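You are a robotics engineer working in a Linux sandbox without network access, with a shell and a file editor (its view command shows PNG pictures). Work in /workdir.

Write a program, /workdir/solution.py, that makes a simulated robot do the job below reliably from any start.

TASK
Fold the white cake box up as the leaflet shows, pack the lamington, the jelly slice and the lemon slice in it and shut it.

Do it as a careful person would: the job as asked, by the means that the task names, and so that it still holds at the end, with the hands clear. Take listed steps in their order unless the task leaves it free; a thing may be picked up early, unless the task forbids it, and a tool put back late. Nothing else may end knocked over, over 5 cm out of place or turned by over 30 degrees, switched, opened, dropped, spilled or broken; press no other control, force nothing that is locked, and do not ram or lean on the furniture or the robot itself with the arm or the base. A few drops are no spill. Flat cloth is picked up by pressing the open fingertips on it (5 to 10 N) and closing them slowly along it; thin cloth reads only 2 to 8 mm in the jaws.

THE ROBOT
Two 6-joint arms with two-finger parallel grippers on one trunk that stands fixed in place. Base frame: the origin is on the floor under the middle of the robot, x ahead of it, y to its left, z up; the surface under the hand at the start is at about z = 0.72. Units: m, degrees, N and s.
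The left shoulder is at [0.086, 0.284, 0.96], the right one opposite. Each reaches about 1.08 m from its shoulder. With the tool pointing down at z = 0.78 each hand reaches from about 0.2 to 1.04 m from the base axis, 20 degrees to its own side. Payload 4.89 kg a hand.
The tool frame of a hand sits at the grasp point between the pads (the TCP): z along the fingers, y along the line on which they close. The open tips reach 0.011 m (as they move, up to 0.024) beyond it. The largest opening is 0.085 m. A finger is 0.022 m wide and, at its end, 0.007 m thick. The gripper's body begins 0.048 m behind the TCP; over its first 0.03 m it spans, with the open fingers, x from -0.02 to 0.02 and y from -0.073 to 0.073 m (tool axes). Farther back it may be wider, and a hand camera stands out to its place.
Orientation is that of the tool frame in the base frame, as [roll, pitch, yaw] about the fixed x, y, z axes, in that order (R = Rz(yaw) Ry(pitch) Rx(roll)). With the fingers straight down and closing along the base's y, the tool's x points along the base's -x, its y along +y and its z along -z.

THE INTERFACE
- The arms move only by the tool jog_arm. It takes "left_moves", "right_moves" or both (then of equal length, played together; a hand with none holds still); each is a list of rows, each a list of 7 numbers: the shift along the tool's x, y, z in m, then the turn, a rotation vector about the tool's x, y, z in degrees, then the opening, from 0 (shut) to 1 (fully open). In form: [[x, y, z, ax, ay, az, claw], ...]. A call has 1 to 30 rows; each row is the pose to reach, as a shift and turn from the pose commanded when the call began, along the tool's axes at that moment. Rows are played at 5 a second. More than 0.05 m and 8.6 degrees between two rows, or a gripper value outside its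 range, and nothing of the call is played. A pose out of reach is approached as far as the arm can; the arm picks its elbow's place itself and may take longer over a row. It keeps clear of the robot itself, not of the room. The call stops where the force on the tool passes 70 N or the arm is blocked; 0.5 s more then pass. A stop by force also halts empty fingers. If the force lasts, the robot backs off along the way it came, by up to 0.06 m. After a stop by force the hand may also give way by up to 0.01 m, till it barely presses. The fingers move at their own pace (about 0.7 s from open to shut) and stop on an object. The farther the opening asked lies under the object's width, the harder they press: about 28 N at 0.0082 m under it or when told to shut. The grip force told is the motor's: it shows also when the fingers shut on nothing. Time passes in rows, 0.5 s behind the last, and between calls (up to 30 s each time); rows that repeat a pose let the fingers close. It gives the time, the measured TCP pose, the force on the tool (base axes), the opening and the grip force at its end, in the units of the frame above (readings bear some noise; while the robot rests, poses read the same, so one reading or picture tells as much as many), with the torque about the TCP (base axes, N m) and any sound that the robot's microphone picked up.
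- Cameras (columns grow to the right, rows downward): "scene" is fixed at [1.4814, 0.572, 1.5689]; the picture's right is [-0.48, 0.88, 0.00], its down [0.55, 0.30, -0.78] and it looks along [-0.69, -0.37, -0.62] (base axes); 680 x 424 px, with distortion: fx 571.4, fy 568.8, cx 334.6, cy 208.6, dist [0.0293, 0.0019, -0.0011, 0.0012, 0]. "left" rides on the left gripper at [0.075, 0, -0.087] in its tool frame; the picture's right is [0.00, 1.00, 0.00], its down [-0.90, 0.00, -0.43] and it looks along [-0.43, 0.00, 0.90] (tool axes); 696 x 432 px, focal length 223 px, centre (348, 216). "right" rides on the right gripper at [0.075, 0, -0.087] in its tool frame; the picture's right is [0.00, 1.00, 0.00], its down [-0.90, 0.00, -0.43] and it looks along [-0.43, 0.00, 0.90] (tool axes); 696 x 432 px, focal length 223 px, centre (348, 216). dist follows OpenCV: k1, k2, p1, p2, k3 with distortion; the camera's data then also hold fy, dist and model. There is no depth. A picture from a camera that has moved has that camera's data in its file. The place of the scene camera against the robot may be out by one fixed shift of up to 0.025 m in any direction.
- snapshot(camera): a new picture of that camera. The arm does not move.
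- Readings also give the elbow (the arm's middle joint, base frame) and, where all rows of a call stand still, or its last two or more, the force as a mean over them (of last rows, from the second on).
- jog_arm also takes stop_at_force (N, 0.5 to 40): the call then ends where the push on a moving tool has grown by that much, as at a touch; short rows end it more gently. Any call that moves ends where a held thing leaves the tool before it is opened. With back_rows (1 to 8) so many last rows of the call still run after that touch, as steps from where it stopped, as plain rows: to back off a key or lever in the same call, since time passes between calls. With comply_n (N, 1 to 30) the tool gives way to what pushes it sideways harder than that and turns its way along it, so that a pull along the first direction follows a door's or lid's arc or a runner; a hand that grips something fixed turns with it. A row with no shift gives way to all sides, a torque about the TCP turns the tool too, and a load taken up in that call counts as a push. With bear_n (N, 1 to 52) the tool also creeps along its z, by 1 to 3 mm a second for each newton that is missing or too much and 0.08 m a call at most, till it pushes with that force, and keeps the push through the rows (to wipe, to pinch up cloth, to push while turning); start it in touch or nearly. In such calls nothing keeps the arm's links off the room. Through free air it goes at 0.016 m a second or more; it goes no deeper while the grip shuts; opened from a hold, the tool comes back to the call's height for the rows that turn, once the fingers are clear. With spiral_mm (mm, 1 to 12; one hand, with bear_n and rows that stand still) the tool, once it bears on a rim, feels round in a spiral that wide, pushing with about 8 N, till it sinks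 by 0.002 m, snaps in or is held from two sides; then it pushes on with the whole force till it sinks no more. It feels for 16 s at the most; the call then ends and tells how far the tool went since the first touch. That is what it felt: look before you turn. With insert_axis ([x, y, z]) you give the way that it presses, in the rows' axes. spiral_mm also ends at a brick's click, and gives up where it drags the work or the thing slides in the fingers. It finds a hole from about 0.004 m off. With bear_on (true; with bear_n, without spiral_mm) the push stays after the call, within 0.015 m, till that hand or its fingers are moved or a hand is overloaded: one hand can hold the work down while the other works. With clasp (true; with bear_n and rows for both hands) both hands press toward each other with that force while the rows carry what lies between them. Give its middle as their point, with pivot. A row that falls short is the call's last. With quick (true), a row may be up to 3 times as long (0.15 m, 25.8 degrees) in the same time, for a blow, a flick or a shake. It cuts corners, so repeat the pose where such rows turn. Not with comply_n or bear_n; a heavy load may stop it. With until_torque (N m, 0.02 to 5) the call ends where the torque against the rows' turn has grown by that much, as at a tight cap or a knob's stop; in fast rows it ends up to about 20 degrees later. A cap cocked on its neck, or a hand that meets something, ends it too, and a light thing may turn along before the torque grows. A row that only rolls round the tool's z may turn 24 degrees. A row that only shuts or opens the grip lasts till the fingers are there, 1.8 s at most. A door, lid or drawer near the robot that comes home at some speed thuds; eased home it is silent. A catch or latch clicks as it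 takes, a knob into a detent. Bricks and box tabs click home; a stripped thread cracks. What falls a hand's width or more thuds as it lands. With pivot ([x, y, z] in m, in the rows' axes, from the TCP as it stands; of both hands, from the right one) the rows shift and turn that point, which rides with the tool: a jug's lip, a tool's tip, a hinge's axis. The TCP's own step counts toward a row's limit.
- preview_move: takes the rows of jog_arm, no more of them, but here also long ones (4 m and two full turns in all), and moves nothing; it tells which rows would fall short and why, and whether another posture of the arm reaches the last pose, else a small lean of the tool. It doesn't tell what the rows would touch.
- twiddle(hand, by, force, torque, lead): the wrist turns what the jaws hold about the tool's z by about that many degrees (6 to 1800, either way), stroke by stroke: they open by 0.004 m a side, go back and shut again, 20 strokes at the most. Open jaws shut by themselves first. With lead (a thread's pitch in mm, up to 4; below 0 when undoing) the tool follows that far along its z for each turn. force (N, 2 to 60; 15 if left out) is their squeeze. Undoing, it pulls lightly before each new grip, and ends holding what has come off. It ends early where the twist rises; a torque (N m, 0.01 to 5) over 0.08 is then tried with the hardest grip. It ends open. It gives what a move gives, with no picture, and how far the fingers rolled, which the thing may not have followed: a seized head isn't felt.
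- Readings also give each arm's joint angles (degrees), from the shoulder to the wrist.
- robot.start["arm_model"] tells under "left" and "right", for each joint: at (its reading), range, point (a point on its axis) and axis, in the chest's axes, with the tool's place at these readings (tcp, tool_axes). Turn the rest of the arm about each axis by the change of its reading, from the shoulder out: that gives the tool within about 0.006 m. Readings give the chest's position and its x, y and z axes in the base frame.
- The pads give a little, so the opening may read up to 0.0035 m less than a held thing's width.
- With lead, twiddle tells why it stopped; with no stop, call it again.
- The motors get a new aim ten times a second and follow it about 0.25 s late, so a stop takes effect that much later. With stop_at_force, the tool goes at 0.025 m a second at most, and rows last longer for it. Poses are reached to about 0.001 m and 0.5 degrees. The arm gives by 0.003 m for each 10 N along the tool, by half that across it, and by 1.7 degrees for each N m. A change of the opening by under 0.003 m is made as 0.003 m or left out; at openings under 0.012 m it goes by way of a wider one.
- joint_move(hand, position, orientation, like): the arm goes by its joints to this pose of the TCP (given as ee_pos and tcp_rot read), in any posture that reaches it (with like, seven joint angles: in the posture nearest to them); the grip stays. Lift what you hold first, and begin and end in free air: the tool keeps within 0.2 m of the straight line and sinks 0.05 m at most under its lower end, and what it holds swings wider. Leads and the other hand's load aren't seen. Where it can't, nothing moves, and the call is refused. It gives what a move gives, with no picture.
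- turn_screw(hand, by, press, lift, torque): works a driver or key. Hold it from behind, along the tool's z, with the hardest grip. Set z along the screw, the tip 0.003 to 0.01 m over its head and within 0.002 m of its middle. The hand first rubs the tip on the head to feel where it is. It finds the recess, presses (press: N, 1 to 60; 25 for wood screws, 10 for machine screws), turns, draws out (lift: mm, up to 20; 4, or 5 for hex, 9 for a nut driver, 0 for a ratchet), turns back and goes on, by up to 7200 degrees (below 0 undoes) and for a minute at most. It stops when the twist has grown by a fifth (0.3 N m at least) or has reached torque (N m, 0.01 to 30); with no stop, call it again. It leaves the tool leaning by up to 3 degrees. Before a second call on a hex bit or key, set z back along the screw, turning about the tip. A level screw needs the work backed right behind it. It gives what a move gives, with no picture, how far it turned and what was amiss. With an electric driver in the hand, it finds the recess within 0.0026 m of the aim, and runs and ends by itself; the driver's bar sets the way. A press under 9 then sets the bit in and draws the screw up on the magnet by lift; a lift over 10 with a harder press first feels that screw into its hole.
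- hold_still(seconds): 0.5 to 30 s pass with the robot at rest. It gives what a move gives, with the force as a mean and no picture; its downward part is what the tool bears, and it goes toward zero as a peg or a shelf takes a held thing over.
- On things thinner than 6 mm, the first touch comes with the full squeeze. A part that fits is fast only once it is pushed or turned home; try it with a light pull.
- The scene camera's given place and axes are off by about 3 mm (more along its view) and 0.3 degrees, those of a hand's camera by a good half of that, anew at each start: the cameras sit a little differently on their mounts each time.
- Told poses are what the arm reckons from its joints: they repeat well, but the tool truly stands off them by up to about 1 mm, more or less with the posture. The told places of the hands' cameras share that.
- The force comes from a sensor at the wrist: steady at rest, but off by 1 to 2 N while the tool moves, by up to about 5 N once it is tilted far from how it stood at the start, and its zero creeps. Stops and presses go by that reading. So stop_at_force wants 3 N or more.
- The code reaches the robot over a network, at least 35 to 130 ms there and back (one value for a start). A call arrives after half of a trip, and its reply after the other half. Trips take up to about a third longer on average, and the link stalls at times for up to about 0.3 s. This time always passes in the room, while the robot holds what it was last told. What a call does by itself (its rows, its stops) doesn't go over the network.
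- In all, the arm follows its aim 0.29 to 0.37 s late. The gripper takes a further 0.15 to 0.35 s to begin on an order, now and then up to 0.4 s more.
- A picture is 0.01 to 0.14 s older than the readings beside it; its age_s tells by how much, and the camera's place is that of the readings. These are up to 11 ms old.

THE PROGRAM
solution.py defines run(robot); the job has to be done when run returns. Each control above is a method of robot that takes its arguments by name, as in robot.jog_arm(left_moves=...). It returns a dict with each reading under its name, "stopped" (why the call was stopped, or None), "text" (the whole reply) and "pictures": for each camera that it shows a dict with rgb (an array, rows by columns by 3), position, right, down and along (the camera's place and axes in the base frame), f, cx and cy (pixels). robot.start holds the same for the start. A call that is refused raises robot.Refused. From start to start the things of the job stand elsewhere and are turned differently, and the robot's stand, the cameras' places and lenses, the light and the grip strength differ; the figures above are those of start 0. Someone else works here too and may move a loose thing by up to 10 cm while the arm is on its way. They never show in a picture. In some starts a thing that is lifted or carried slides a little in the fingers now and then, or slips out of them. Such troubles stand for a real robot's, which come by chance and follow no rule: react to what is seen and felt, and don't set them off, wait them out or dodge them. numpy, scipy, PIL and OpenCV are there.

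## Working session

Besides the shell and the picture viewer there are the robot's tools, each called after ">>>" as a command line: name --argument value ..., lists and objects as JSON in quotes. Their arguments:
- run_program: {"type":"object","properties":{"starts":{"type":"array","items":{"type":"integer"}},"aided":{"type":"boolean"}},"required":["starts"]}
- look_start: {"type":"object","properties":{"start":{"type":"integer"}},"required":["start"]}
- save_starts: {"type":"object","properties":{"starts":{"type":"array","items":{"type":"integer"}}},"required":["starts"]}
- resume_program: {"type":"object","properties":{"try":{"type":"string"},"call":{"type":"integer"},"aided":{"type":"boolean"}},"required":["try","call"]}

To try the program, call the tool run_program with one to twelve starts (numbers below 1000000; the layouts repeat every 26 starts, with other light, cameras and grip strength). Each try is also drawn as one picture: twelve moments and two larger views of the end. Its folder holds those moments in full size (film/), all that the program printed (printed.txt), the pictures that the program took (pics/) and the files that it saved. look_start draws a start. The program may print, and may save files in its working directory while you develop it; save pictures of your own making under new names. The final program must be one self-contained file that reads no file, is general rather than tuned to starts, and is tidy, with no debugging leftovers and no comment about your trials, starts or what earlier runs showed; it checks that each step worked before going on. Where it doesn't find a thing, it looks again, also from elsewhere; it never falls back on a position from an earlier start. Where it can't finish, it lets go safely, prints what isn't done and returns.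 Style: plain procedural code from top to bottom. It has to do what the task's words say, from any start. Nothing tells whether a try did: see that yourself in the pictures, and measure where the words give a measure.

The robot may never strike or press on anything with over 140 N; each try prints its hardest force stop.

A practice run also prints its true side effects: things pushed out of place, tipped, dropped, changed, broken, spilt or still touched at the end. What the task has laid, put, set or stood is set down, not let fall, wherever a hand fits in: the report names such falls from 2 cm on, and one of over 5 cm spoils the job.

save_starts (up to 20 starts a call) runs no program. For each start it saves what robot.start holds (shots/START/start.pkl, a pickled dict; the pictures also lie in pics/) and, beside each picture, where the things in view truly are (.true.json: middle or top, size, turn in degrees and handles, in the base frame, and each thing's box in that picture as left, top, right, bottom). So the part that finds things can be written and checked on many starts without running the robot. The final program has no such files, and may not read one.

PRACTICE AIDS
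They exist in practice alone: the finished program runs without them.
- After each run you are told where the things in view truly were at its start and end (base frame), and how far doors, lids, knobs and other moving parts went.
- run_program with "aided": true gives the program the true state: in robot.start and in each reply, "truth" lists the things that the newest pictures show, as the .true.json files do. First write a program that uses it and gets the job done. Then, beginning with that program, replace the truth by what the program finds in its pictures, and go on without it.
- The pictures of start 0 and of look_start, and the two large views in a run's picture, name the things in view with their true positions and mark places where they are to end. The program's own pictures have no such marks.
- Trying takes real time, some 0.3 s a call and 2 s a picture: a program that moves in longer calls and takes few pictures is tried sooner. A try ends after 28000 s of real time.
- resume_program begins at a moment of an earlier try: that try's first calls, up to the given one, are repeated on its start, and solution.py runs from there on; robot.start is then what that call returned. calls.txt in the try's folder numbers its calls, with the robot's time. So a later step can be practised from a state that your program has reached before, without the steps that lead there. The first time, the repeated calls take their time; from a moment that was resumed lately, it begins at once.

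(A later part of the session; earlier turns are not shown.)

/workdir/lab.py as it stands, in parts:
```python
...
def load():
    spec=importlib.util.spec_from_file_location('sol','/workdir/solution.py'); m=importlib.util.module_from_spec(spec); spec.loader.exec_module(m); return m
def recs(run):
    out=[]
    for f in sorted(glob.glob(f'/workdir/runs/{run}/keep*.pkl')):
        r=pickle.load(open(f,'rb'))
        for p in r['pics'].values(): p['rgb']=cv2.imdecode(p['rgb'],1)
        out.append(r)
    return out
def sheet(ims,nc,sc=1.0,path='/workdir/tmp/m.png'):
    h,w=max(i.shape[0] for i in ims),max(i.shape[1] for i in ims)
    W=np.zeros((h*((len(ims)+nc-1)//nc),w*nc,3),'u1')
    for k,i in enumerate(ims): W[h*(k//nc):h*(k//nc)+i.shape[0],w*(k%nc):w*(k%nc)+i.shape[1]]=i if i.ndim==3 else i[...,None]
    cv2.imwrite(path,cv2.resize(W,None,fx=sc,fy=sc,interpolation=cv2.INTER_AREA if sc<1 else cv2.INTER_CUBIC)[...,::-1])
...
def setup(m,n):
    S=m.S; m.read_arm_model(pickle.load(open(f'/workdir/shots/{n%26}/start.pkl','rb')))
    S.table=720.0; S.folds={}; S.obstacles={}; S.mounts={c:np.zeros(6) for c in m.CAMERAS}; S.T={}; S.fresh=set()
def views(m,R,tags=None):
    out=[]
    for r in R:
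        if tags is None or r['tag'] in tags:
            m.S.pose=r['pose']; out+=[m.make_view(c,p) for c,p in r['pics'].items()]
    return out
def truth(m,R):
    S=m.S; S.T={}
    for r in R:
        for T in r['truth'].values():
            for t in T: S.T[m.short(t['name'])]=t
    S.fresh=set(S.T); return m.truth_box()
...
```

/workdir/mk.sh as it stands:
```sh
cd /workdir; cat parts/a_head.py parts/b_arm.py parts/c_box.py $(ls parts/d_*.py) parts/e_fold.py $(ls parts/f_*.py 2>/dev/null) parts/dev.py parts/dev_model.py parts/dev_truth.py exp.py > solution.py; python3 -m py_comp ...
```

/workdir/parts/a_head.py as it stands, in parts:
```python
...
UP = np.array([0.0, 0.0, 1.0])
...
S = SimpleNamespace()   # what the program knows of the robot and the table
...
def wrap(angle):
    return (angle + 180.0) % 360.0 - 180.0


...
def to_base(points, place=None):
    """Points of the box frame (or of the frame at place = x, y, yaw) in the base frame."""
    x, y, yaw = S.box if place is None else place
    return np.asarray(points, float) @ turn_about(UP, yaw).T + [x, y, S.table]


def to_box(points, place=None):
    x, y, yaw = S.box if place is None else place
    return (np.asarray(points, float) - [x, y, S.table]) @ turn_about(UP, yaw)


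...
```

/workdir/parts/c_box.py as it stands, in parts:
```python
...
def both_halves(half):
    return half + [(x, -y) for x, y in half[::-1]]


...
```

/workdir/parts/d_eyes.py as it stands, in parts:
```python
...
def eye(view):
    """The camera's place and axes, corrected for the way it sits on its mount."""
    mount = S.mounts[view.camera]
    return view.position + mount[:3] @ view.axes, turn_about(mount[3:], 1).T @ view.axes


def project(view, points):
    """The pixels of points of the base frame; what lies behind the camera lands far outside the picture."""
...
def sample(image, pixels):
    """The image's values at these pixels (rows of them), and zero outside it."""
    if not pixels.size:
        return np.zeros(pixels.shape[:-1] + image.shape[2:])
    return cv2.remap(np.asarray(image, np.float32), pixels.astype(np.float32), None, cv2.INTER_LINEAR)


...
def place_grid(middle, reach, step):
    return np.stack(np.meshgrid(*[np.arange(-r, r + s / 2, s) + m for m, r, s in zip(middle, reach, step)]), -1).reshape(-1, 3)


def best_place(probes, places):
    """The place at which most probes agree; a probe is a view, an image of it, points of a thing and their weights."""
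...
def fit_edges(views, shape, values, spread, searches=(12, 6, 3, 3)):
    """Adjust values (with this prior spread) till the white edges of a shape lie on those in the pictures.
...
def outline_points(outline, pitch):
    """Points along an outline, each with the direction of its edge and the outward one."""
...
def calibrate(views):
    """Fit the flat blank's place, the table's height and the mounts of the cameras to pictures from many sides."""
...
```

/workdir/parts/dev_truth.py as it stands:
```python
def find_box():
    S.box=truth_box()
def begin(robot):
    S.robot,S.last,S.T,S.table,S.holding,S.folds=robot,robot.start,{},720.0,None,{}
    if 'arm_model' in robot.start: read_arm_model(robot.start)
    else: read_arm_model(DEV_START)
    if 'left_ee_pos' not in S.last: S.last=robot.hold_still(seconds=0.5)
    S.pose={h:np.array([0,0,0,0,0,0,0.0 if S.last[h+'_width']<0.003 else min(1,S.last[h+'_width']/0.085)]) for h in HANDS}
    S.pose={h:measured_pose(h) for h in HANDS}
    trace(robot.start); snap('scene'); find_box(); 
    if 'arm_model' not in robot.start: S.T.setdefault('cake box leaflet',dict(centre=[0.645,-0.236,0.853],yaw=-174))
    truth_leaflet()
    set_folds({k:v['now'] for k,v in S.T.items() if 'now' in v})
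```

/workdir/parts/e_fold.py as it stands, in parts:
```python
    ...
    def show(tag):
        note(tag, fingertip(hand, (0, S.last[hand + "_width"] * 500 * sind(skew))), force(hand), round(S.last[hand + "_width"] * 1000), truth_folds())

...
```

View /workdir/tmp/m.png

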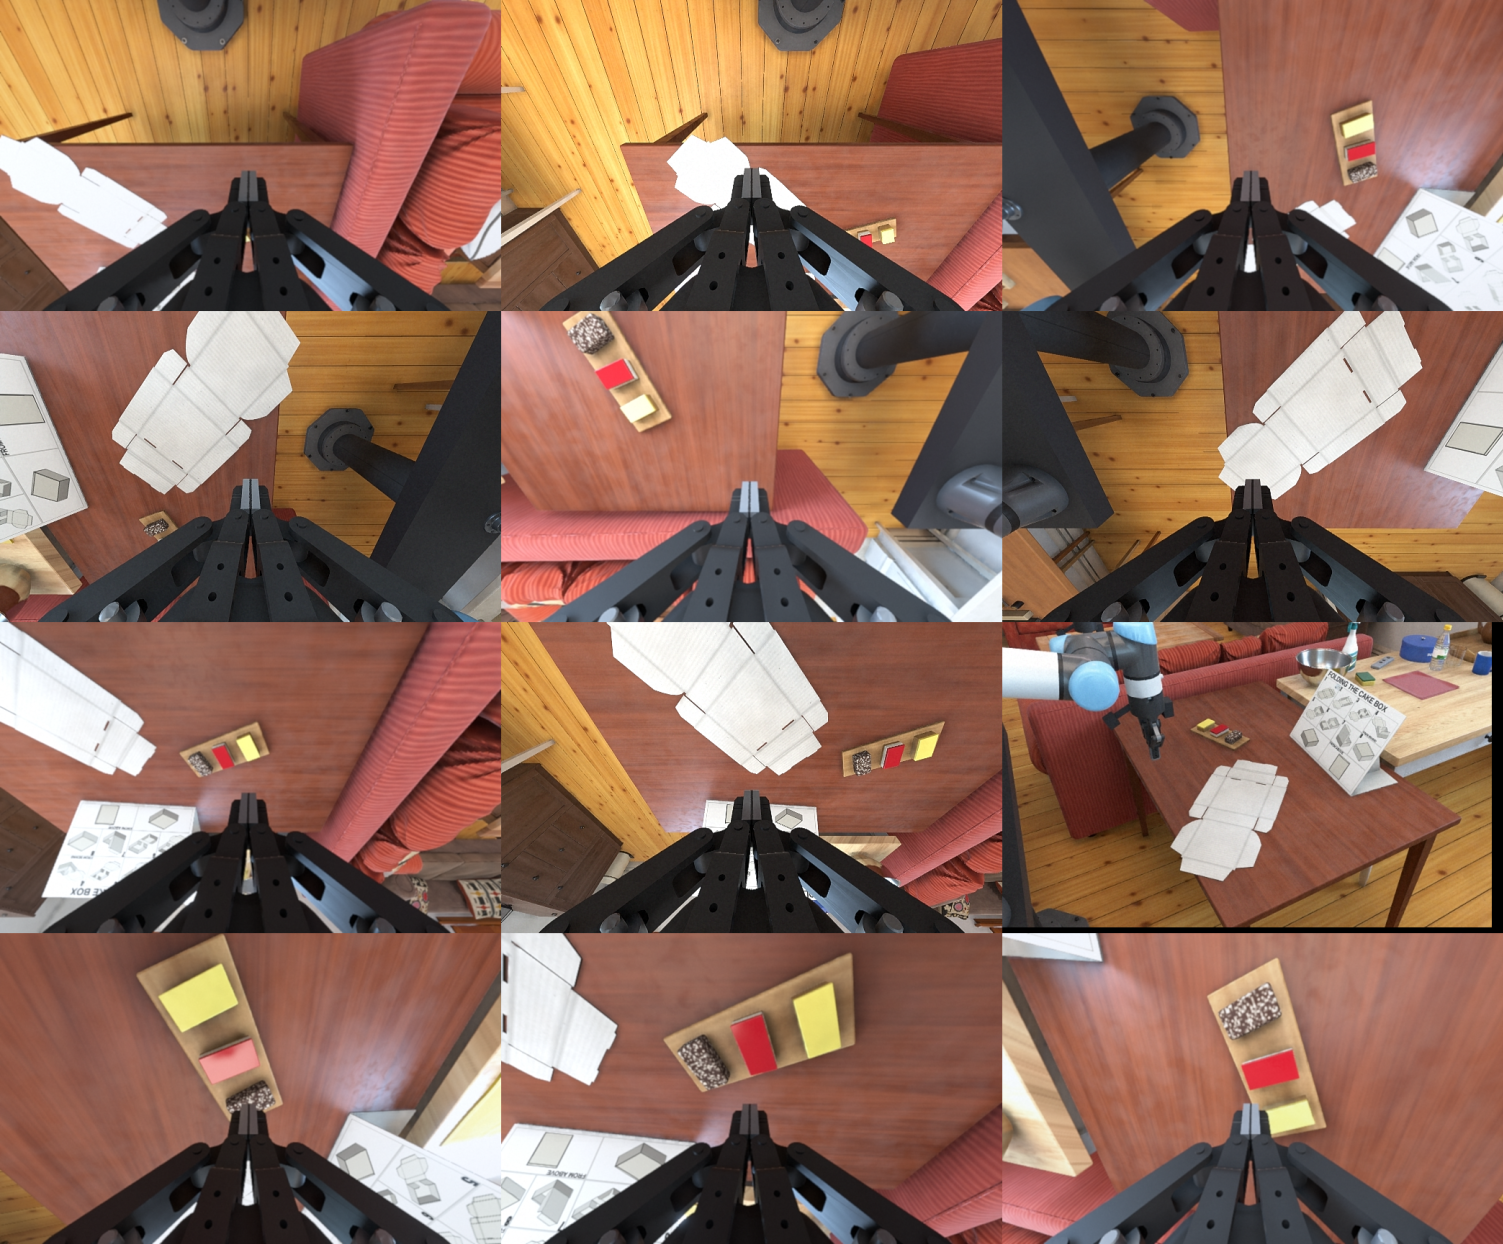

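```bash
cd /workdir && cat > tmp/t6.py <<'EOF'
import sys,time,json,glob; sys.path.insert(0,'/workdir')
import lab,numpy as np,cv2
m=lab.load(); S=m.S
sz={}
for f in glob.glob('shots/*/pics/*.true.json'):
    for t in json.load(open(f))['things']:
        if 'white' not in t['name']: sz.setdefault(t['name'],set()).add(tuple(t.get('size',())))
print({k:sorted(v)[:6] for k,v in sz.items()})
ch=lambda c:(np.log((c[...,0]+5)/(c[...,1]+5)),np.log((c[...,1]+5)/(c[...,2]+5)))
for n in lab.STARTS:
    R=lab.recs(f'034_start{n}'); lab.setup(m,n); tb=lab.truth(m,R); S.box=tb
    V=lab.views(m,R,('survey','cakes','low'))
    g=np.mgrid[-1:1:7j,-1:1:7j].reshape(2,-1).T
    P={'card':m.to_base(np.c_[g*60,np.full(len(g),3)]),'table':m.to_base(np.c_[np.r_[g*[60,10]+[0,160],g*[60,10]-[0,160]],np.zeros(2*len(g))])}
    for k,h in (('lamington',36),('jelly slice',35),('lemon slice',33)):
        t=S.T[k]; P[k[:5]]=m.to_base(np.c_[g*[25,10],np.full(len(g),h)],(*(1000*np.array(t['centre'][:2])),t['yaw']))
    t=S.T['jelly slice']; P['board']=m.to_base(np.c_[g*[3,100]+[44,0],np.full(len(g),10)],(*(1000*np.array(t['centre'][:2])),t['yaw']))
    for cam in ('left','right'):
        s=f'{n:2d} {cam[0]} '
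        for k,p in P.items():
            L=[]
            for v in V:
                if v.camera==cam:
                    px=m.project(v,p)[None]; ok=m.sample(v.free,px)[0]>0.99
                    if ok.mean()>0.9: L.append(np.array(ch(np.median(m.sample(v.rgb,px)[0],0))))
            if L: L=100*np.array(L); s+=f"{k} {L[:,0].min():.0f}..{L[:,0].max():.0f},{L[:,1].min():.0f}..{L[:,1].max():.0f} | "
        print(s)
EOF
python3 tmp/t6.py
```

```text
{'lamington': [(0.07, 0.038, 0.026)], 'jelly slice': [(0.07, 0.038, 0.025)], 'lemon slice': [(0.07, 0.038, 0.023)], 'cake box leaflet': [(0.42, 0.193, 0.265)], 'small serving board': [(0.1, 0.24, 0.01)], 'dusting cloth': [()]}
 0 l card 3..5,6..8 | lamin 16..18,12..14 | jelly 135..155,-11..-3 | lemon 14..15,70..80 | board 28..32,37..44 | 
 0 r card 1..2,6..7 | lamin 15..15,15..15 | jelly 118..133,-10..-4 | lemon 12..12,76..77 | board 27..28,39..42 | 
 1 l card 4..4,4..4 | lamin 13..16,8..11 | jelly 101..160,-21..-9 | lemon 8..9,69..72 | board 25..29,35..39 | 
 1 r card 2..3,3..4 | table 43..43,14..14 | lamin 13..18,10..12 | jelly 92..145,-19..-7 | lemon 8..9,68..71 | board 26..27,36..37 | 
 3 l card 2..2,5..5 | lamin 8..10,4..5 | jelly 127..140,-18..-17 | lemon 6..6,63..67 | board 29..47,12..37 | 
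 3 r card 5..5,6..6 | lamin 13..13,7..8 | jelly 103..125,-13..-11 | lemon 10..10,63..66 | board 39..39,31..31 | 
 4 l card 2..3,3..5 | table 46..48,20..21 | lamin 11..17,9..12 | jelly 58..156,-20..4 | lemon 7..10,63..70 | board 29..67,6..36 | 
 4 r card -2..-0,-1..1 | lamin 11..11,6..7 | jelly 64..151,-21..1 | lemon 7..8,66..70 | board 27..42,7..33 | 
 7 l card 2..2,5..6 | table 50..50,26..26 | lamin 14..17,13..14 | jelly 22..132,-11..4 | lemon 8..10,66..69 | board 25..43,24..37 | 
 7 r card 1..5,5..6 | table 49..49,22..22 | lamin 16..16,14..14 | jelly 78..134,-5..-3 | lemon 11..12,63..68 | board 28..28,34..34 | 
 8 l card 5..5,2..2 | table 41..49,9..15 | lamin 13..17,3..6 | jelly 47..149,-25..0 | lemon 6..8,60..64 | board 26..38,26..31 | 
 8 r card 5..5,3..3 | table 43..49,11..17 | lamin 15..17,5..5 | jelly 78..142,-18..-11 | lemon 8..8,57..57 | board 40..40,5..5 | 
 9 l card 5..6,7..8 | table 49..49,22..22 | lamin 14..17,9..11 | jelly 74..166,-24..10 | lemon 10..10,66..69 | board 30..33,37..43 | 
 9 r card 1..3,5..7 | table 50..50,25..26 | lamin 9..17,11..11 | jelly 148..148,-17..-17 | lemon 8..8,70..70 | board 49..49,6..6 | 
11 l card 3..3,0..2 | lamin 12..15,3..8 | jelly 73..146,-24..4 | lemon 7..7,59..63 | board 18..24,23..31 | 
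11 r card -3..0,-2..-0 | table 44..48,17..20 | lamin 13..13,7..7 | jelly 76..130,-18..-1 | lemon 6..6,64..64 | 
13 l card -1..-0,-1..-0 | table 42..42,16..16 | lamin 7..12,4..7 | jelly 40..155,-26..2 | lemon -1..5,8..64 | board 20..38,9..20 | 
13 r card 0..1,1..3 | table 46..46,18..18 | lamin 15..15,7..13 | jelly 137..155,-21..-13 | lemon 4..4,64..64 | board 67..67,16..16 | 
15 l card -1..-1,3..4 | table 37..38,14..15 | lamin 7..10,5..8 | jelly 44..147,-24..4 | lemon -2..0,38..51 | board 20..20,22..34 | 
15 r card -5..-4,-2..-1 | table 40..40,13..13 | lamin 6..6,2..2 | jelly 79..79,-12..-12 | lemon 0..0,45..45 | board 18..19,28..30 | 
21 l card 4..6,5..6 | lamin 14..16,7..11 | jelly 83..154,-25..7 | lemon 6..7,62..65 | board 22..29,28..32 | 
21 r card 2..3,3..4 | table 53..53,24..24 | lamin 13..14,8..9 | jelly 101..135,-15..-6 | lemon 6..6,65..65 | 
22 l card 3..4,6..8 | table 48..48,24..24 | lamin 7..11,4..5 | jelly 129..152,-24..-10 | lemon 3..5,66..69 | board 14..19,29..30 | 
22 r card 7..8,8..9 | lamin 10..11,5..7 | jelly 56..149,-19..13 | lemon 8..8,66..68 | board 21..23,30..34 | 
```

```bash
cd /workdir && grep -l dusting shots/*/pics/*.true.json | head -3; python3 - <<'EOF'
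import json,glob
for f in glob.glob('/workdir/shots/*/pics/*.true.json'):
    for t in json.load(open(f))['things']:
        if 'dust' in t['name']: print(f,t)
EOF
cat > parts/d_things.py <<'EOF'


# ---------------------------------------------------------------- seeing the other things

# Length, width and height of the blocks on the table.
BLOCKS = {"lamington": (70, 38, 26), "jelly slice": (70, 38, 25), "lemon slice": (70, 38, 23), "board": (100, 240, 10)}
CAKES = list(BLOCKS)[:3]
BOARD_TOP = BLOCKS["board"][2]
# The leaflet leans back; in its frame x is the way that it faces.
LEAFLET = np.array([[96, 210, 2], [96, -210, 2], [-38, -210, 265], [-38, 210, 265]], float)


def tints(view, blur=0.7):
    """For each pixel: red over green and green over blue, both as logarithms."""
    red, green, blue = cv2.split(np.log(cv2.GaussianBlur(view.rgb, (0, 0), blur) + 5))
    return red - green, green - blue


def likeness(name, view):
    """For each pixel, from 0 to 1, how much it looks like this block."""
    red, yellow = tints(view)
    if name == "lamington":
        level = np.log(view.light + 20)
        speckle = cv2.medianBlur(np.abs(level - cv2.GaussianBlur(level, (0, 0), 2.5)), 5)
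        like = np.clip(speckle / 0.06, 0, 1) * np.clip((0.62 - np.add(*tints(view, 1.2))) / 0.25, 0, 1)
    else:
        like = {"jelly slice": (red - 2 * yellow + 0.1) / 0.9, "lemon slice": (yellow - red - 0.15) / 0.3,
                "board": (yellow - red + 0.2) / 0.25}[name]
    return np.where(view.free, np.clip(like, 0, 1), 0.2)


def block_probes(name, views, base, gap, near=None):
    """Probes just inside and outside a block's outline; near a known place they allow for the sides that show."""
    length, width, height = BLOCKS[name]
    rows = outline_points(both_halves([(length / 2, width / 2), (-length / 2, width / 2)]), 2 + gap)
    edge, out = rows[:, 0] + (base + height) * UP, rows[:, 2]
    probes = []
    for view in views:
        rim = edge.copy()
        if near is not None:
            rim[((to_box(eye(view)[0], near) - edge) * out).sum(1) > 0, 2] = base
        probes.append((view, likeness(name, view), np.vstack([edge - gap * out, rim + gap * out]), np.repeat([1, -1], len(edge)) / len(edge)))
    return probes


def search_block(name, views, base, middle, reach):
    """The place of a block that stands at this height within reach of a point, and how plainly the best view shows it."""
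    places = place_grid((*middle[:2], 0), (reach, reach, 82.5), (10, 10, 15))
    place, _ = best_place(block_probes(name, views, base, 9), places[on_table(places[:, :2]) > -20])
    for gap, span, step in ((5, (12, 12, 15), (3, 3, 3)), (2.5, (3, 3, 4), (0.5, 0.5, 1))):
        place, _ = best_place(block_probes(name, views, base, gap, place), place_grid(place, span, step))
    return place, max(best_place([probe], place[None])[1] for probe in block_probes(name, views, base, 6, place))


def leaflet_edges(place):
    """The function that lists the edges of the leaflet for a view."""
    corners = to_base(LEAFLET, place)
    share = np.linspace(0.04, 0.96, 24)[:, None]
    points = np.vstack([a + (b - a) * share for a, b in zip(corners, np.roll(corners, -1, 0))])
    along = np.repeat(np.roll(corners, -1, 0) - corners, len(share), 0)
    along /= np.linalg.norm(along, axis=1, keepdims=True)
    outward = np.stack([along, -np.roll(along, -len(share), 0)], 1)
    return lambda view, test: (points, outward, np.ones(len(points), bool))


def hide(view, corners):
    """Mask out what lies within these points of the base frame."""
    pixels = project(view, corners)
    pixels = pixels[np.abs(pixels).max(1) < 4000]
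    if len(pixels) > 2:
        covered = cv2.fillConvexPoly(np.zeros(view.free.shape, np.uint8), cv2.convexHull(pixels.astype(np.int32)), 1)
        view.free = view.free & (covered == 0)
        view.white = view.white * view.free


def search_leaflet(views):
    """The place of the leaflet: the one white sheet of its size besides the blank."""
    points, outward, _ = leaflet_edges((0, 0, 0))(None, True)
    points, outward = to_box(points[::3], (0, 0, 0)), outward[::3, 1]
    points = np.vstack([points - 60 * outward, points - 20 * outward, points + 25 * outward])
    probes = [(view, view.white, points, np.repeat([0.5, 0.5, -1], len(outward))) for view in views]
    places = place_grid((800, 0, 0), (450, 600, 175), (25, 25, 10))
    place, _ = best_place(probes, places[on_table(places[:, :2]) > 0])
    place, _ = best_place(probes, place_grid(place, (30, 30, 10), (6, 6, 2)))
    place, _, found = fit_edges(views, leaflet_edges, place, (20, 20, 8))
    return place, sum(f.hit.sum() for f in found)


def find_table(views):
    """The outline of the table's top, which has the colour that lies round the blank."""
    cells = place_grid((800, 0, 0), (700, 900, 0), (10, 10, 1)).reshape(-1, 141, 3) + [0, 0, S.table]
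    hues = []
    for view in views:
        pixels = project(view, cells)
        red, yellow = (sample(tint, pixels) for tint in tints(view, 1.5))
        hues.append(np.where((sample(view.free, pixels) > 0.99) & (red + yellow > 0.35), np.arctan2(yellow, red), np.nan))
    hues = np.array(hues)
    own = np.nanmedian(hues[:, np.linalg.norm(cells - to_base((0, 0, 0)), axis=2) < 250])
    votes = np.nansum(np.sign(0.22 - np.abs(hues - own)), 0)
    parts, count = ndimage.label(ndimage.binary_opening(votes > 0, iterations=3))
    largest = parts == 1 + np.argmax([np.sum(parts == k + 1) for k in range(count)])
    return cv2.convexHull(cells[largest][:, :2].astype(np.float32))


def on_table(points):
    """How far each point lies inside the table's outline."""
    corners = S.outline[:, 0]
    sides = np.roll(corners, -1, 0) - corners
    inward = sides[:, ::-1] * [-1, 1] / np.linalg.norm(sides, axis=1, keepdims=True)
    return (points[:, :2] @ inward.T - (corners * inward).sum(1)).min(1)
EOF
sh mk.sh; cat > tmp/t7.py <<'EOF'
import sys,time; sys.path.insert(0,'/workdir')
import lab,numpy as np,cv2,pickle
m=lab.load(); S=m.S
ims=[]; OUT={}
for n in [int(a) for a in sys.argv[1:]] or lab.STARTS:
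    R=lab.recs(f'034_start{n}'); lab.setup(m,n); tb=lab.truth(m,R); S.box=tb+[3,3,1]
    m.calibrate(lab.views(m,R,('survey','parked','low')))
    V=lab.views(m,R,('survey','parked')); t=time.time()
    S.outline=m.find_table(V); t1=time.time()
    s=f"{n} table x {S.outline[:,0,0].min():.0f}..{S.outline[:,0,0].max():.0f} y {S.outline[:,0,1].min():.0f}..{S.outline[:,0,1].max():.0f}"
    lp,hits=m.search_leaflet(V); T=S.T['cake box leaflet']; t2=time.time()
    s+=f" leaflet {lp[:2]-1000*np.array(T['centre'][:2])} {m.wrap(lp[2]-T['yaw']+90):.1f} hits {hits}"
    def err(k,p):
        T=S.T.get(k if k!='board' else 'small serving board'); 
        return 'n/a' if T is None else np.r_[p[:2]-1000*np.array(T['centre'][:2]),(p[2]-T['yaw']+90)%180-90]
    P={}
    for k in m.BLOCKS:
        p,sc=m.search_block(k,V,0 if k=='board' else 10,(750,0),450); P[k]=p; s+=f"\n    {k:12s} {err(k,p)} {sc:.2f}  |"
        for v in lab.views(m,R,('cakes',)):
            p2,sc=m.search_block(k,[v],0 if k=='board' else 10,p,100); s+=f" {err(k,p2)} {sc:.2f}"
    print(s,f'{t1-t:.1f} {t2-t1:.1f} {time.time()-t2:.1f}')
    OUT[n]=dict(outline=S.outline,leaflet=lp,places=P,box=tb)
    v=V[-1]; im=v.rgb.astype('u1').copy()
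    cv2.polylines(im,[m.project(v,np.c_[S.outline[:,0],np.full(len(S.outline),720)]).astype('i4')],True,(0,255,0)); cv2.polylines(im,[m.project(v,m.to_base(m.LEAFLET,lp)).astype('i4')],True,(0,0,255)); ims.append(im)
pickle.dump(OUT,open('tmp/things.pkl','wb'))
lab.sheet(ims,3,0.7)
EOF
python3 tmp/t7.py
```

```text
shots/1/pics/000_left.true.json
shots/1/pics/000_right.true.json
shots/1/pics/000_scene.true.json
/workdir/shots/1/pics/000_scene.true.json {'name': 'dusting cloth', 'centre': [0.822, -0.562, 0.773], 'corners': [[0.925, -0.461, 0.774], [0.719, -0.455, 0.774], [0.713, -0.659, 0.773], [0.919, -0.666, 0.773]], 'top_z': 0.775, 'own_corners': [[0.719, -0.455, 0.774], [0.713, -0.659, 0.773], [0.919, -0.666, 0.773], [0.925, -0.461, 0.774]], 'lies_open': 1.0, 'box': [-10, 134, 134, 210]}
/workdir/shots/1/pics/000_right.true.json {'name': 'dusting cloth', 'centre': [0.822, -0.562, 0.773], 'corners': [[0.925, -0.461, 0.774], [0.719, -0.455, 0.774], [0.713, -0.659, 0.773], [0.919, -0.666, 0.773]], 'top_z': 0.775, 'own_corners': [[0.719, -0.455, 0.774], [0.713, -0.659, 0.773], [0.919, -0.666, 0.773], [0.925, -0.461, 0.774]], 'lies_open': 1.0, 'box': [171, 170, 302, 273]}
/workdir/shots/1/pics/000_left.true.json {'name': 'dusting cloth', 'centre': [0.822, -0.562, 0.773], 'corners': [[0.925, -0.461, 0.774], [0.719, -0.455, 0.774], [0.713, -0.659, 0.773], [0.919, -0.666, 0.773]], 'top_z': 0.775, 'own_corners': [[0.719, -0.455, 0.774], [0.713, -0.659, 0.773], [0.919, -0.666, 0.773], [0.925, -0.461, 0.774]], 'lies_open': 1.0}
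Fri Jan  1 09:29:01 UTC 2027
0 table x 160..1350 y -370..470 leaflet [-0.  -2.3] -0.0 hits 240
    lamington    [-1.5 -0.5  0.5] 0.99  | [-1.5 -2.   0.5] 1.00 [-3.  -2.   0.5] 0.97 [15.  -6.  87.5] 0.35
    jelly slice  [-0.5 -0.5  0.5] 1.00  | [-0.5  0.   0.5] 0.98 [-1.5 -0.5 -1.5] 0.98 [ 0.  -1.   0.5] 0.99
    lemon slice  [-0.5 -0.5  0.5] 1.00  | [-1.5  0.5  0.5] 0.67 [-0.5 -0.5 -0.5] 1.00 [0.5 0.  0.5] 1.00
    board        [-1.  -1.   0.5] 0.95  | [ 0.5 -0.5  0.5] 0.75 [-1.  -0.5  0.5] 0.91 [0.5 0.  0.5] 0.73 0.0 2.4 13.0
1 table x 150..1370 y -430..540 leaflet [ 1.3 -2.6] 0.4 hits 216
    lamington    [ 0.  -1.  -0.5] 1.00  | [-4.  -2.   0.5] 1.00 [-5.  -2.  -0.5] 1.00 [-7.5 -9.5 16.5] 0.33
    jelly slice  [ 0.5  0.  -0.5] 1.00  | [-0.5  0.  -1.5] 0.98 [-2.  -0.5  0.5] 0.84 [-1.5 -0.5 -1.5] 0.98
    lemon slice  [ 1.   1.5 -1.5] 1.00  | [-1.5  2.5  3.5] 0.65 [-2.   0.5 -0.5] 1.00 [-2.   0.5 -0.5] 1.00
    board        [-0.5  0.  -0.5] 0.96  | [-2.5  0.5 -0.5] 0.71 [-2.5  0.5 -0.5] 0.77 [-95.5 -24.   89.5] 0.44 0.0 3.2 13.8
3 table x 200..1410 y -480..360 leaflet [ 0.2 -1.6] 0.0 hits 285
    lamington    [-2.5 -2.  -0.5] 0.99  | [  3.5  22.5 -33.5] 0.64 [-4.   0.5 -1.5] 0.97 [-4.5  1.   0.5] 0.94
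    jelly slice  [-0.5  0.5  0.5] 0.96  | [-2.5  2.5 -0.5] 0.97 [-7.5  1.  -2.5] 0.65 [-2.   0.  -0.5] 0.98
    lemon slice  [ 0.  -0.5 -0.5] 1.00  | [-3.5 -1.   0.5] 1.00 [-9.  -1.   1.5] 0.77 [-11.5 -14.5 -11.5] 0.08
    board        [-1.5  0.  -0.5] 0.77  | [-2.5  1.  -0.5] 0.72 [-3.   0.5 -1.5] 0.68 [-3.   0.  -0.5] 0.57 0.0 3.2 12.8
4 table x 170..1360 y -360..450 leaflet [-0.3 -0.7] 0.8 hits 290
    lamington    [-2.  -0.5 -1.5] 1.00  | [-10.5  14.5 -33.5] 0.26 [-3.   1.  -1.5] 0.98 [-2.5  1.  -0.5] 0.98
    jelly slice  [ 0.  -0.5 -0.5] 0.98  | [-1.   0.5 -0.5] 1.00 [-1.5  1.5 -0.5] 0.97 [-1.  -1.5  0.5] 0.93
    lemon slice  [1.  0.  0.5] 1.00  | [-1.   0.  -0.5] 1.00 [-1.5 -0.5  0.5] 1.00 [-0.5 -5.5 -3.5] 0.32
    board        [-1.  -0.5  0.5] 0.84  | [-0.5  0.  -0.5] 0.75 [-1.   0.  -1.5] 0.85 [-1.5  0.  -0.5] 0.67 0.0 2.6 12.6
7 table x 200..1400 y -320..510 leaflet [0.2 0.4] -0.1 hits 259
    lamington    [-4.5  1.   0.5] 0.99  | [-3.   5.5  1.5] 0.98 [17.5  9.5 87.5] 0.53 [-3.   1.5  1.5] 0.95
    jelly slice  [-3.   0.5  0.5] 1.00  | [-3.5  2.   0.5] 0.98 [-7.   1.   0.5] 0.84 [-4.   0.   0.5] 1.00
    lemon slice  [-2.  -0.5 -0.5] 1.00  | [-4.5  1.   0.5] 1.00 [-5.5  0.5  0.5] 1.00 [20.  -4.5 78.5] 0.18
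    board        [-3.5  0.   0.5] 0.93  | [-3.5  2.  -0.5] 0.82 [-5.   1.   0.5] 0.62 [-3.5  0.   0.5] 0.66 0.0 2.3 11.2
8 table x 750..1360 y -360..580 leaflet [187.6 -11.3] -7.5 hits 81
    lamington    [-2.   2.  -0.5] 0.97  | [-1.   6.  -3.5] 0.58 [-1.   1.  -0.5] 0.83 [-1.5  2.5 -0.5] 0.96
    jelly slice  [-1.   2.5  0.5] 0.95  | [-1.   3.   0.5] 0.98 [-2.   1.5  1.5] 0.95 [-0.5  1.  -0.5] 0.94
    lemon slice  [0.5 1.5 0.5] 1.00  | [ 0.   1.5 -0.5] 1.00 [-0.5  0.   0.5] 1.00 [ 0.   0.  -4.5] 0.61
    board        [-2.   1.5  0.5] 0.80  | [-1.   2.5 -0.5] 0.75 [-1.   2.   0.5] 0.77 [-1.   2.   0.5] 0.69 0.0 1.5 7.5Traceback (most recent call last):
  File "/workdir/tmp/t7.py", line 11, in <module>
    lp,hits=m.search_leaflet(V); T=S.T['cake box leaflet']; t2=time.time()
                                   ~~~^^^^^^^^^^^^^^^^^^^^
KeyError: 'cake box leaflet'
```

```bash
cd /workdir && python3 - <<'EOF'
s=open('parts/d_things.py').read()
s=s.replace("(2.5, (3, 3, 4), (0.5, 0.5, 1))","(1.2, (4, 4, 4), (0.5, 0.5, 1))")
s=s.replace("""    parts, count = ndimage.label(ndimage.binary_opening(votes > 0, iterations=3))
    largest = parts == 1 + np.argmax([np.sum(parts == k + 1) for k in range(count)])
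    return cv2.convexHull(cells[largest][:, :2].astype(np.float32))
""","""    parts, _ = ndimage.label(ndimage.binary_opening(votes > 0, iterations=3))
    top = np.isin(parts, parts[by_blank & (parts > 0)])
    return cv2.convexHull(cells[top][:, :2].astype(np.float32))
""").replace("""    own = np.nanmedian(hues[:, np.linalg.norm(cells - to_base((0, 0, 0)), axis=2) < 250])
    votes = np.nansum(np.sign(0.22 - np.abs(hues - own)), 0)
""","""    by_blank = np.linalg.norm(cells - to_base((0, 0, 0)), axis=2) < 250
    votes = np.nansum(np.sign(0.22 - np.abs(hues - np.nanmedian(hues[:, by_blank]))), 0)
""")
open('parts/d_things.py','w').write(s)
s=open('tmp/t7.py').read()
s=s.replace("T=S.T['cake box leaflet']","T=S.T.get('cake box leaflet',dict(centre=[0,0],yaw=90))").replace("(750,0),450); P[k]=p","*(((750,0),450) if k=='board' else (P['board'],180))); P[k]=p").replace("for k in m.BLOCKS:","for k in list(m.BLOCKS)[::-1]:")
s=s.replace("s+=f\" {err(k,p2)} {sc:.2f}\"","s+=f\" {err(k,p2)} {sc:.2f}\" if sc>0.75 else ' -'")
open('tmp/t7.py','w').write(s)
EOF
sh mk.sh; python3 tmp/t7.py
```

```text
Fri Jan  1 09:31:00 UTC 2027
0 table x 160..1350 y -370..470 leaflet [-0.  -2.3] -0.0 hits 240
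    board        [-1.  -0.5  0.5] 0.95  | [-0.5 -1.   0.5] 0.75 [-0.5  0.5  0.5] 0.90 -
    lemon slice  [ 1.5 -0.5 -0.5] 1.00  | - [ 0.  -0.5 -0.5] 1.00 [0.5 0.  0.5] 1.00
    jelly slice  [-1.  -0.5  0.5] 1.00  | [-0.5  0.   0.5] 0.98 [-1.5 -0.5  0.5] 0.98 [-0.5 -1.   0.5] 0.99
    lamington    [-2.   0.   0.5] 0.99  | [-1.  -1.5  0.5] 1.00 [-2.5 -2.   0.5] 0.97 - 0.0 2.3 8.9
1 table x 150..1370 y -430..540 leaflet [ 1.3 -2.6] 0.4 hits 216
    board        [-0.5  0.  -0.5] 0.96  | - [-2.   2.  -0.5] 0.76 -
    lemon slice  [ 0.   0.5 -0.5] 1.00  | - [-1.5 -0.5 -0.5] 1.00 [-1.5  0.5 -0.5] 1.00
    jelly slice  [ 0.   0.  -0.5] 1.00  | [-1.   0.  -1.5] 0.98 [-3.   0.5 -0.5] 0.83 [-2.5  0.  -1.5] 0.98
    lamington    [-0.5 -1.   0.5] 1.00  | [-4.  -1.5 -0.5] 1.00 [-4.5 -2.   0.5] 1.00 - 0.0 3.0 10.0
3 table x 200..1410 y -480..360 leaflet [ 0.2 -1.6] 0.0 hits 285
    board        [-2.   1.  -0.5] 0.78  | - - -
    lemon slice  [ 0.  -1.5 -0.5] 0.99  | [-3.  -1.  -0.5] 1.00 [-8.  -1.   2.5] 0.76 -
    jelly slice  [-0.5  0.5 -0.5] 0.96  | [-3.   2.5 -0.5] 0.97 - [-2.5  0.  -0.5] 0.98
    lamington    [-3.5 -2.5 -0.5] 0.99  | - [-3.5  1.  -1.5] 0.97 [-4.5  1.  -0.5] 0.94 0.0 2.3 9.9
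4 table x 170..1360 y -360..450 leaflet [-0.3 -0.7] 0.8 hits 290
    board        [-1.5 -0.5  0.5] 0.83  | [-0.5 -1.  -0.5] 0.75 [-1.5 -1.  -0.5] 0.85 -
    lemon slice  [0.5 2.  0.5] 1.00  | [-1.   0.  -0.5] 1.00 [-0.5  0.5 -0.5] 1.00 -
    jelly slice  [ 0.  -0.5 -0.5] 0.98  | [-1.   0.5 -0.5] 1.00 [-1.5  0.5 -0.5] 0.97 [-1.  -0.5 -0.5] 0.92
    lamington    [-3.   0.  -1.5] 1.00  | - [-3.5  1.   0.5] 0.98 [-2.   1.  -0.5] 0.98 0.0 2.8 10.1
7 table x 200..1400 y -320..510 leaflet [0.2 0.4] -0.1 hits 259
    board        [-4.   1.   0.5] 0.92  | [-3.   3.5  0.5] 0.83 - -
    lemon slice  [-2.5  1.  -0.5] 1.00  | [-4.   1.5 -0.5] 1.00 [-5.   0.5 -0.5] 1.00 -
    jelly slice  [-2.5  0.5  0.5] 1.00  | [-4.   2.5  0.5] 0.98 [-5.5  1.   0.5] 0.83 [-4.  -0.5  0.5] 1.00
    lamington    [-5.   1.5  0.5] 0.99  | [-3.   5.5  0.5] 0.98 - [-3.   1.5  1.5] 0.95 0.0 2.4 9.2
8 table x 150..1360 y -360..580 leaflet [ 1.4 -1.6] 0.3 hits 225
    board        [-2.5  1.5  0.5] 0.80  | [-0.5  2.  -0.5] 0.76 [0.  0.5 0.5] 0.77 -
    lemon slice  [1.  2.  1.5] 1.00  | [0.  1.5 0.5] 1.00 [ 0.   1.  -1.5] 1.00 -
    jelly slice  [-1.   2.5 -0.5] 0.95  | [-1.   3.   0.5] 0.98 [-1.5  2.   0.5] 0.95 [-1.   1.5  0.5] 0.94
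    lamington    [-3.   2.5 -0.5] 0.97  | - [-1.5  1.5  0.5] 0.82 [-2.   2.5 -0.5] 0.96 0.0 2.5 8.9
9 table x 490..1320 y -690..510 leaflet [1120.7 -322.9] 178.7 hits 277
    board        [-2.   0.5 -0.5] 0.97  | [-1.5  0.5 -0.5] 0.89 - [ 0.5 -0.5 -0.5] 0.88
    lemon slice  [ 1.   0.5 -1.5] 1.00  | [-0.5 -0.5 -0.5] 0.97 [ 0.   0.  -0.5] 1.00 [-0.5  0.5  0.5] 1.00
    jelly slice  [-1.5  0.5 -0.5] 1.00  | - [-1.5  0.  -0.5] 1.00 [-0.5 -0.5 -0.5] 0.97
    lamington    [-0.5 -4.   0.5] 0.99  | [-2.  -1.  -1.5] 0.98 - [-1.5 -2.5 -0.5] 0.96 0.0 2.6 9.3
11 table x 390..1230 y -580..610 leaflet [ 2.4 -0.1] 0.3 hits 279
    board        [ 0.  -1.  -0.5] 0.96  | [ 1.  -1.5 -0.5] 0.77 - -
    lemon slice  [-1.   0.5 -0.5] 1.00  | [-0.5 -1.5 -0.5] 1.00 [ 0.  -1.   0.5] 1.00 -
    jelly slice  [ 0.5 -1.  -0.5] 1.00  | [ 0.5 -1.  -0.5] 0.79 [ 0.5 -1.  -0.5] 0.99 [ 0.  -0.5 -0.5] 0.97
    lamington    [-0.5 -1.5  0.5] 0.92  | - - [-1.   0.  -0.5] 0.97 0.0 3.4 9.6
13 table x 540..1370 y -650..560 leaflet [1237.6 -202.6] 174.3 hits 207
    board        [-2.5 -1.5  0.5] 0.82  | [-1.5 -1.  -0.5] 0.76 [-1.  -0.5 -0.5] 0.90 -
    lemon slice  [-5.  -1.   4.5] 0.93  | [-1.  -1.  -0.5] 1.00 [-0.5  0.  -0.5] 1.00 -
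    jelly slice  [ 0.   1.5 -0.5] 0.96  | - [-1.   0.  -1.5] 0.95 [-2.   0.  -0.5] 1.00
    lamington    [-3.  -3.   0.5] 0.94  | - - [-3.   0.5 -0.5] 0.88 0.0 3.5 8.6
15 table x 490..1310 y -680..510 leaflet [1169.8 -182. ] 177.4 hits 259
    board        [-1.5  0.   0.5] 0.91  | [-0.5  0.5  0.5] 0.77 - [ 0.5 -0.5  0.5] 0.76
    lemon slice  [-2.5  0.   1.5] 1.00  | [0.  0.5 0.5] 1.00 - -
    jelly slice  [-1.5  0.5  0.5] 0.95  | - [-0.5  0.5  0.5] 0.99 [0.5 0.  0.5] 0.97
    lamington    [-2.5  2.   0.5] 0.80  | - [-0.5  1.   0.5] 0.78 [1.5 0.  0.5] 0.93 0.0 2.5 8.8
21 table x 230..1120 y -590..610 leaflet [ 0.6 -0.4] -0.0 hits 239
    board        [-1.  -1.5 -0.5] 0.96  | - [-0.5 -1.5 -0.5] 0.78 -
    lemon slice  [-2.   0.5 -0.5] 0.99  | [ 0.5  1.5 -0.5] 1.00 [-0.5  0.  -0.5] 1.00 -
    jelly slice  [ 0.5 -1.5  0.5] 1.00  | [ 1.   1.  -0.5] 0.84 [-1.  -1.  -0.5] 0.97 [ 1.5 -2.5 -0.5] 1.00
    lamington    [-2.  -2.5  0.5] 0.98  | - - [ 0.  -1.5 -0.5] 0.95 0.0 2.8 9.7
22 table x 140..1310 y -510..310 leaflet [-0.5 -2.8] 0.2 hits 253
    board        [-2.  -1.   0.5] 0.89  | - [-2.5  1.5  0.5] 0.78 -
    lemon slice  [ 0.   1.5 -0.5] 1.00  | - [ 1.   0.  -0.5] 1.00 [ 2.  -0.5  0.5] 1.00
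    jelly slice  [-1.5 -0.5  0.5] 1.00  | [-0.5  3.5 -0.5] 0.97 [-2.   1.5 -0.5] 0.96 [1.  0.5 0.5] 0.97
    lamington    [-3.  -1.   0.5] 0.99  | [-3.   3.5  0.5] 0.99 [-24.    4.5   1.5] 0.83 [-1.  -1.5  5.5] 0.79 0.1 2.5 10.2
```

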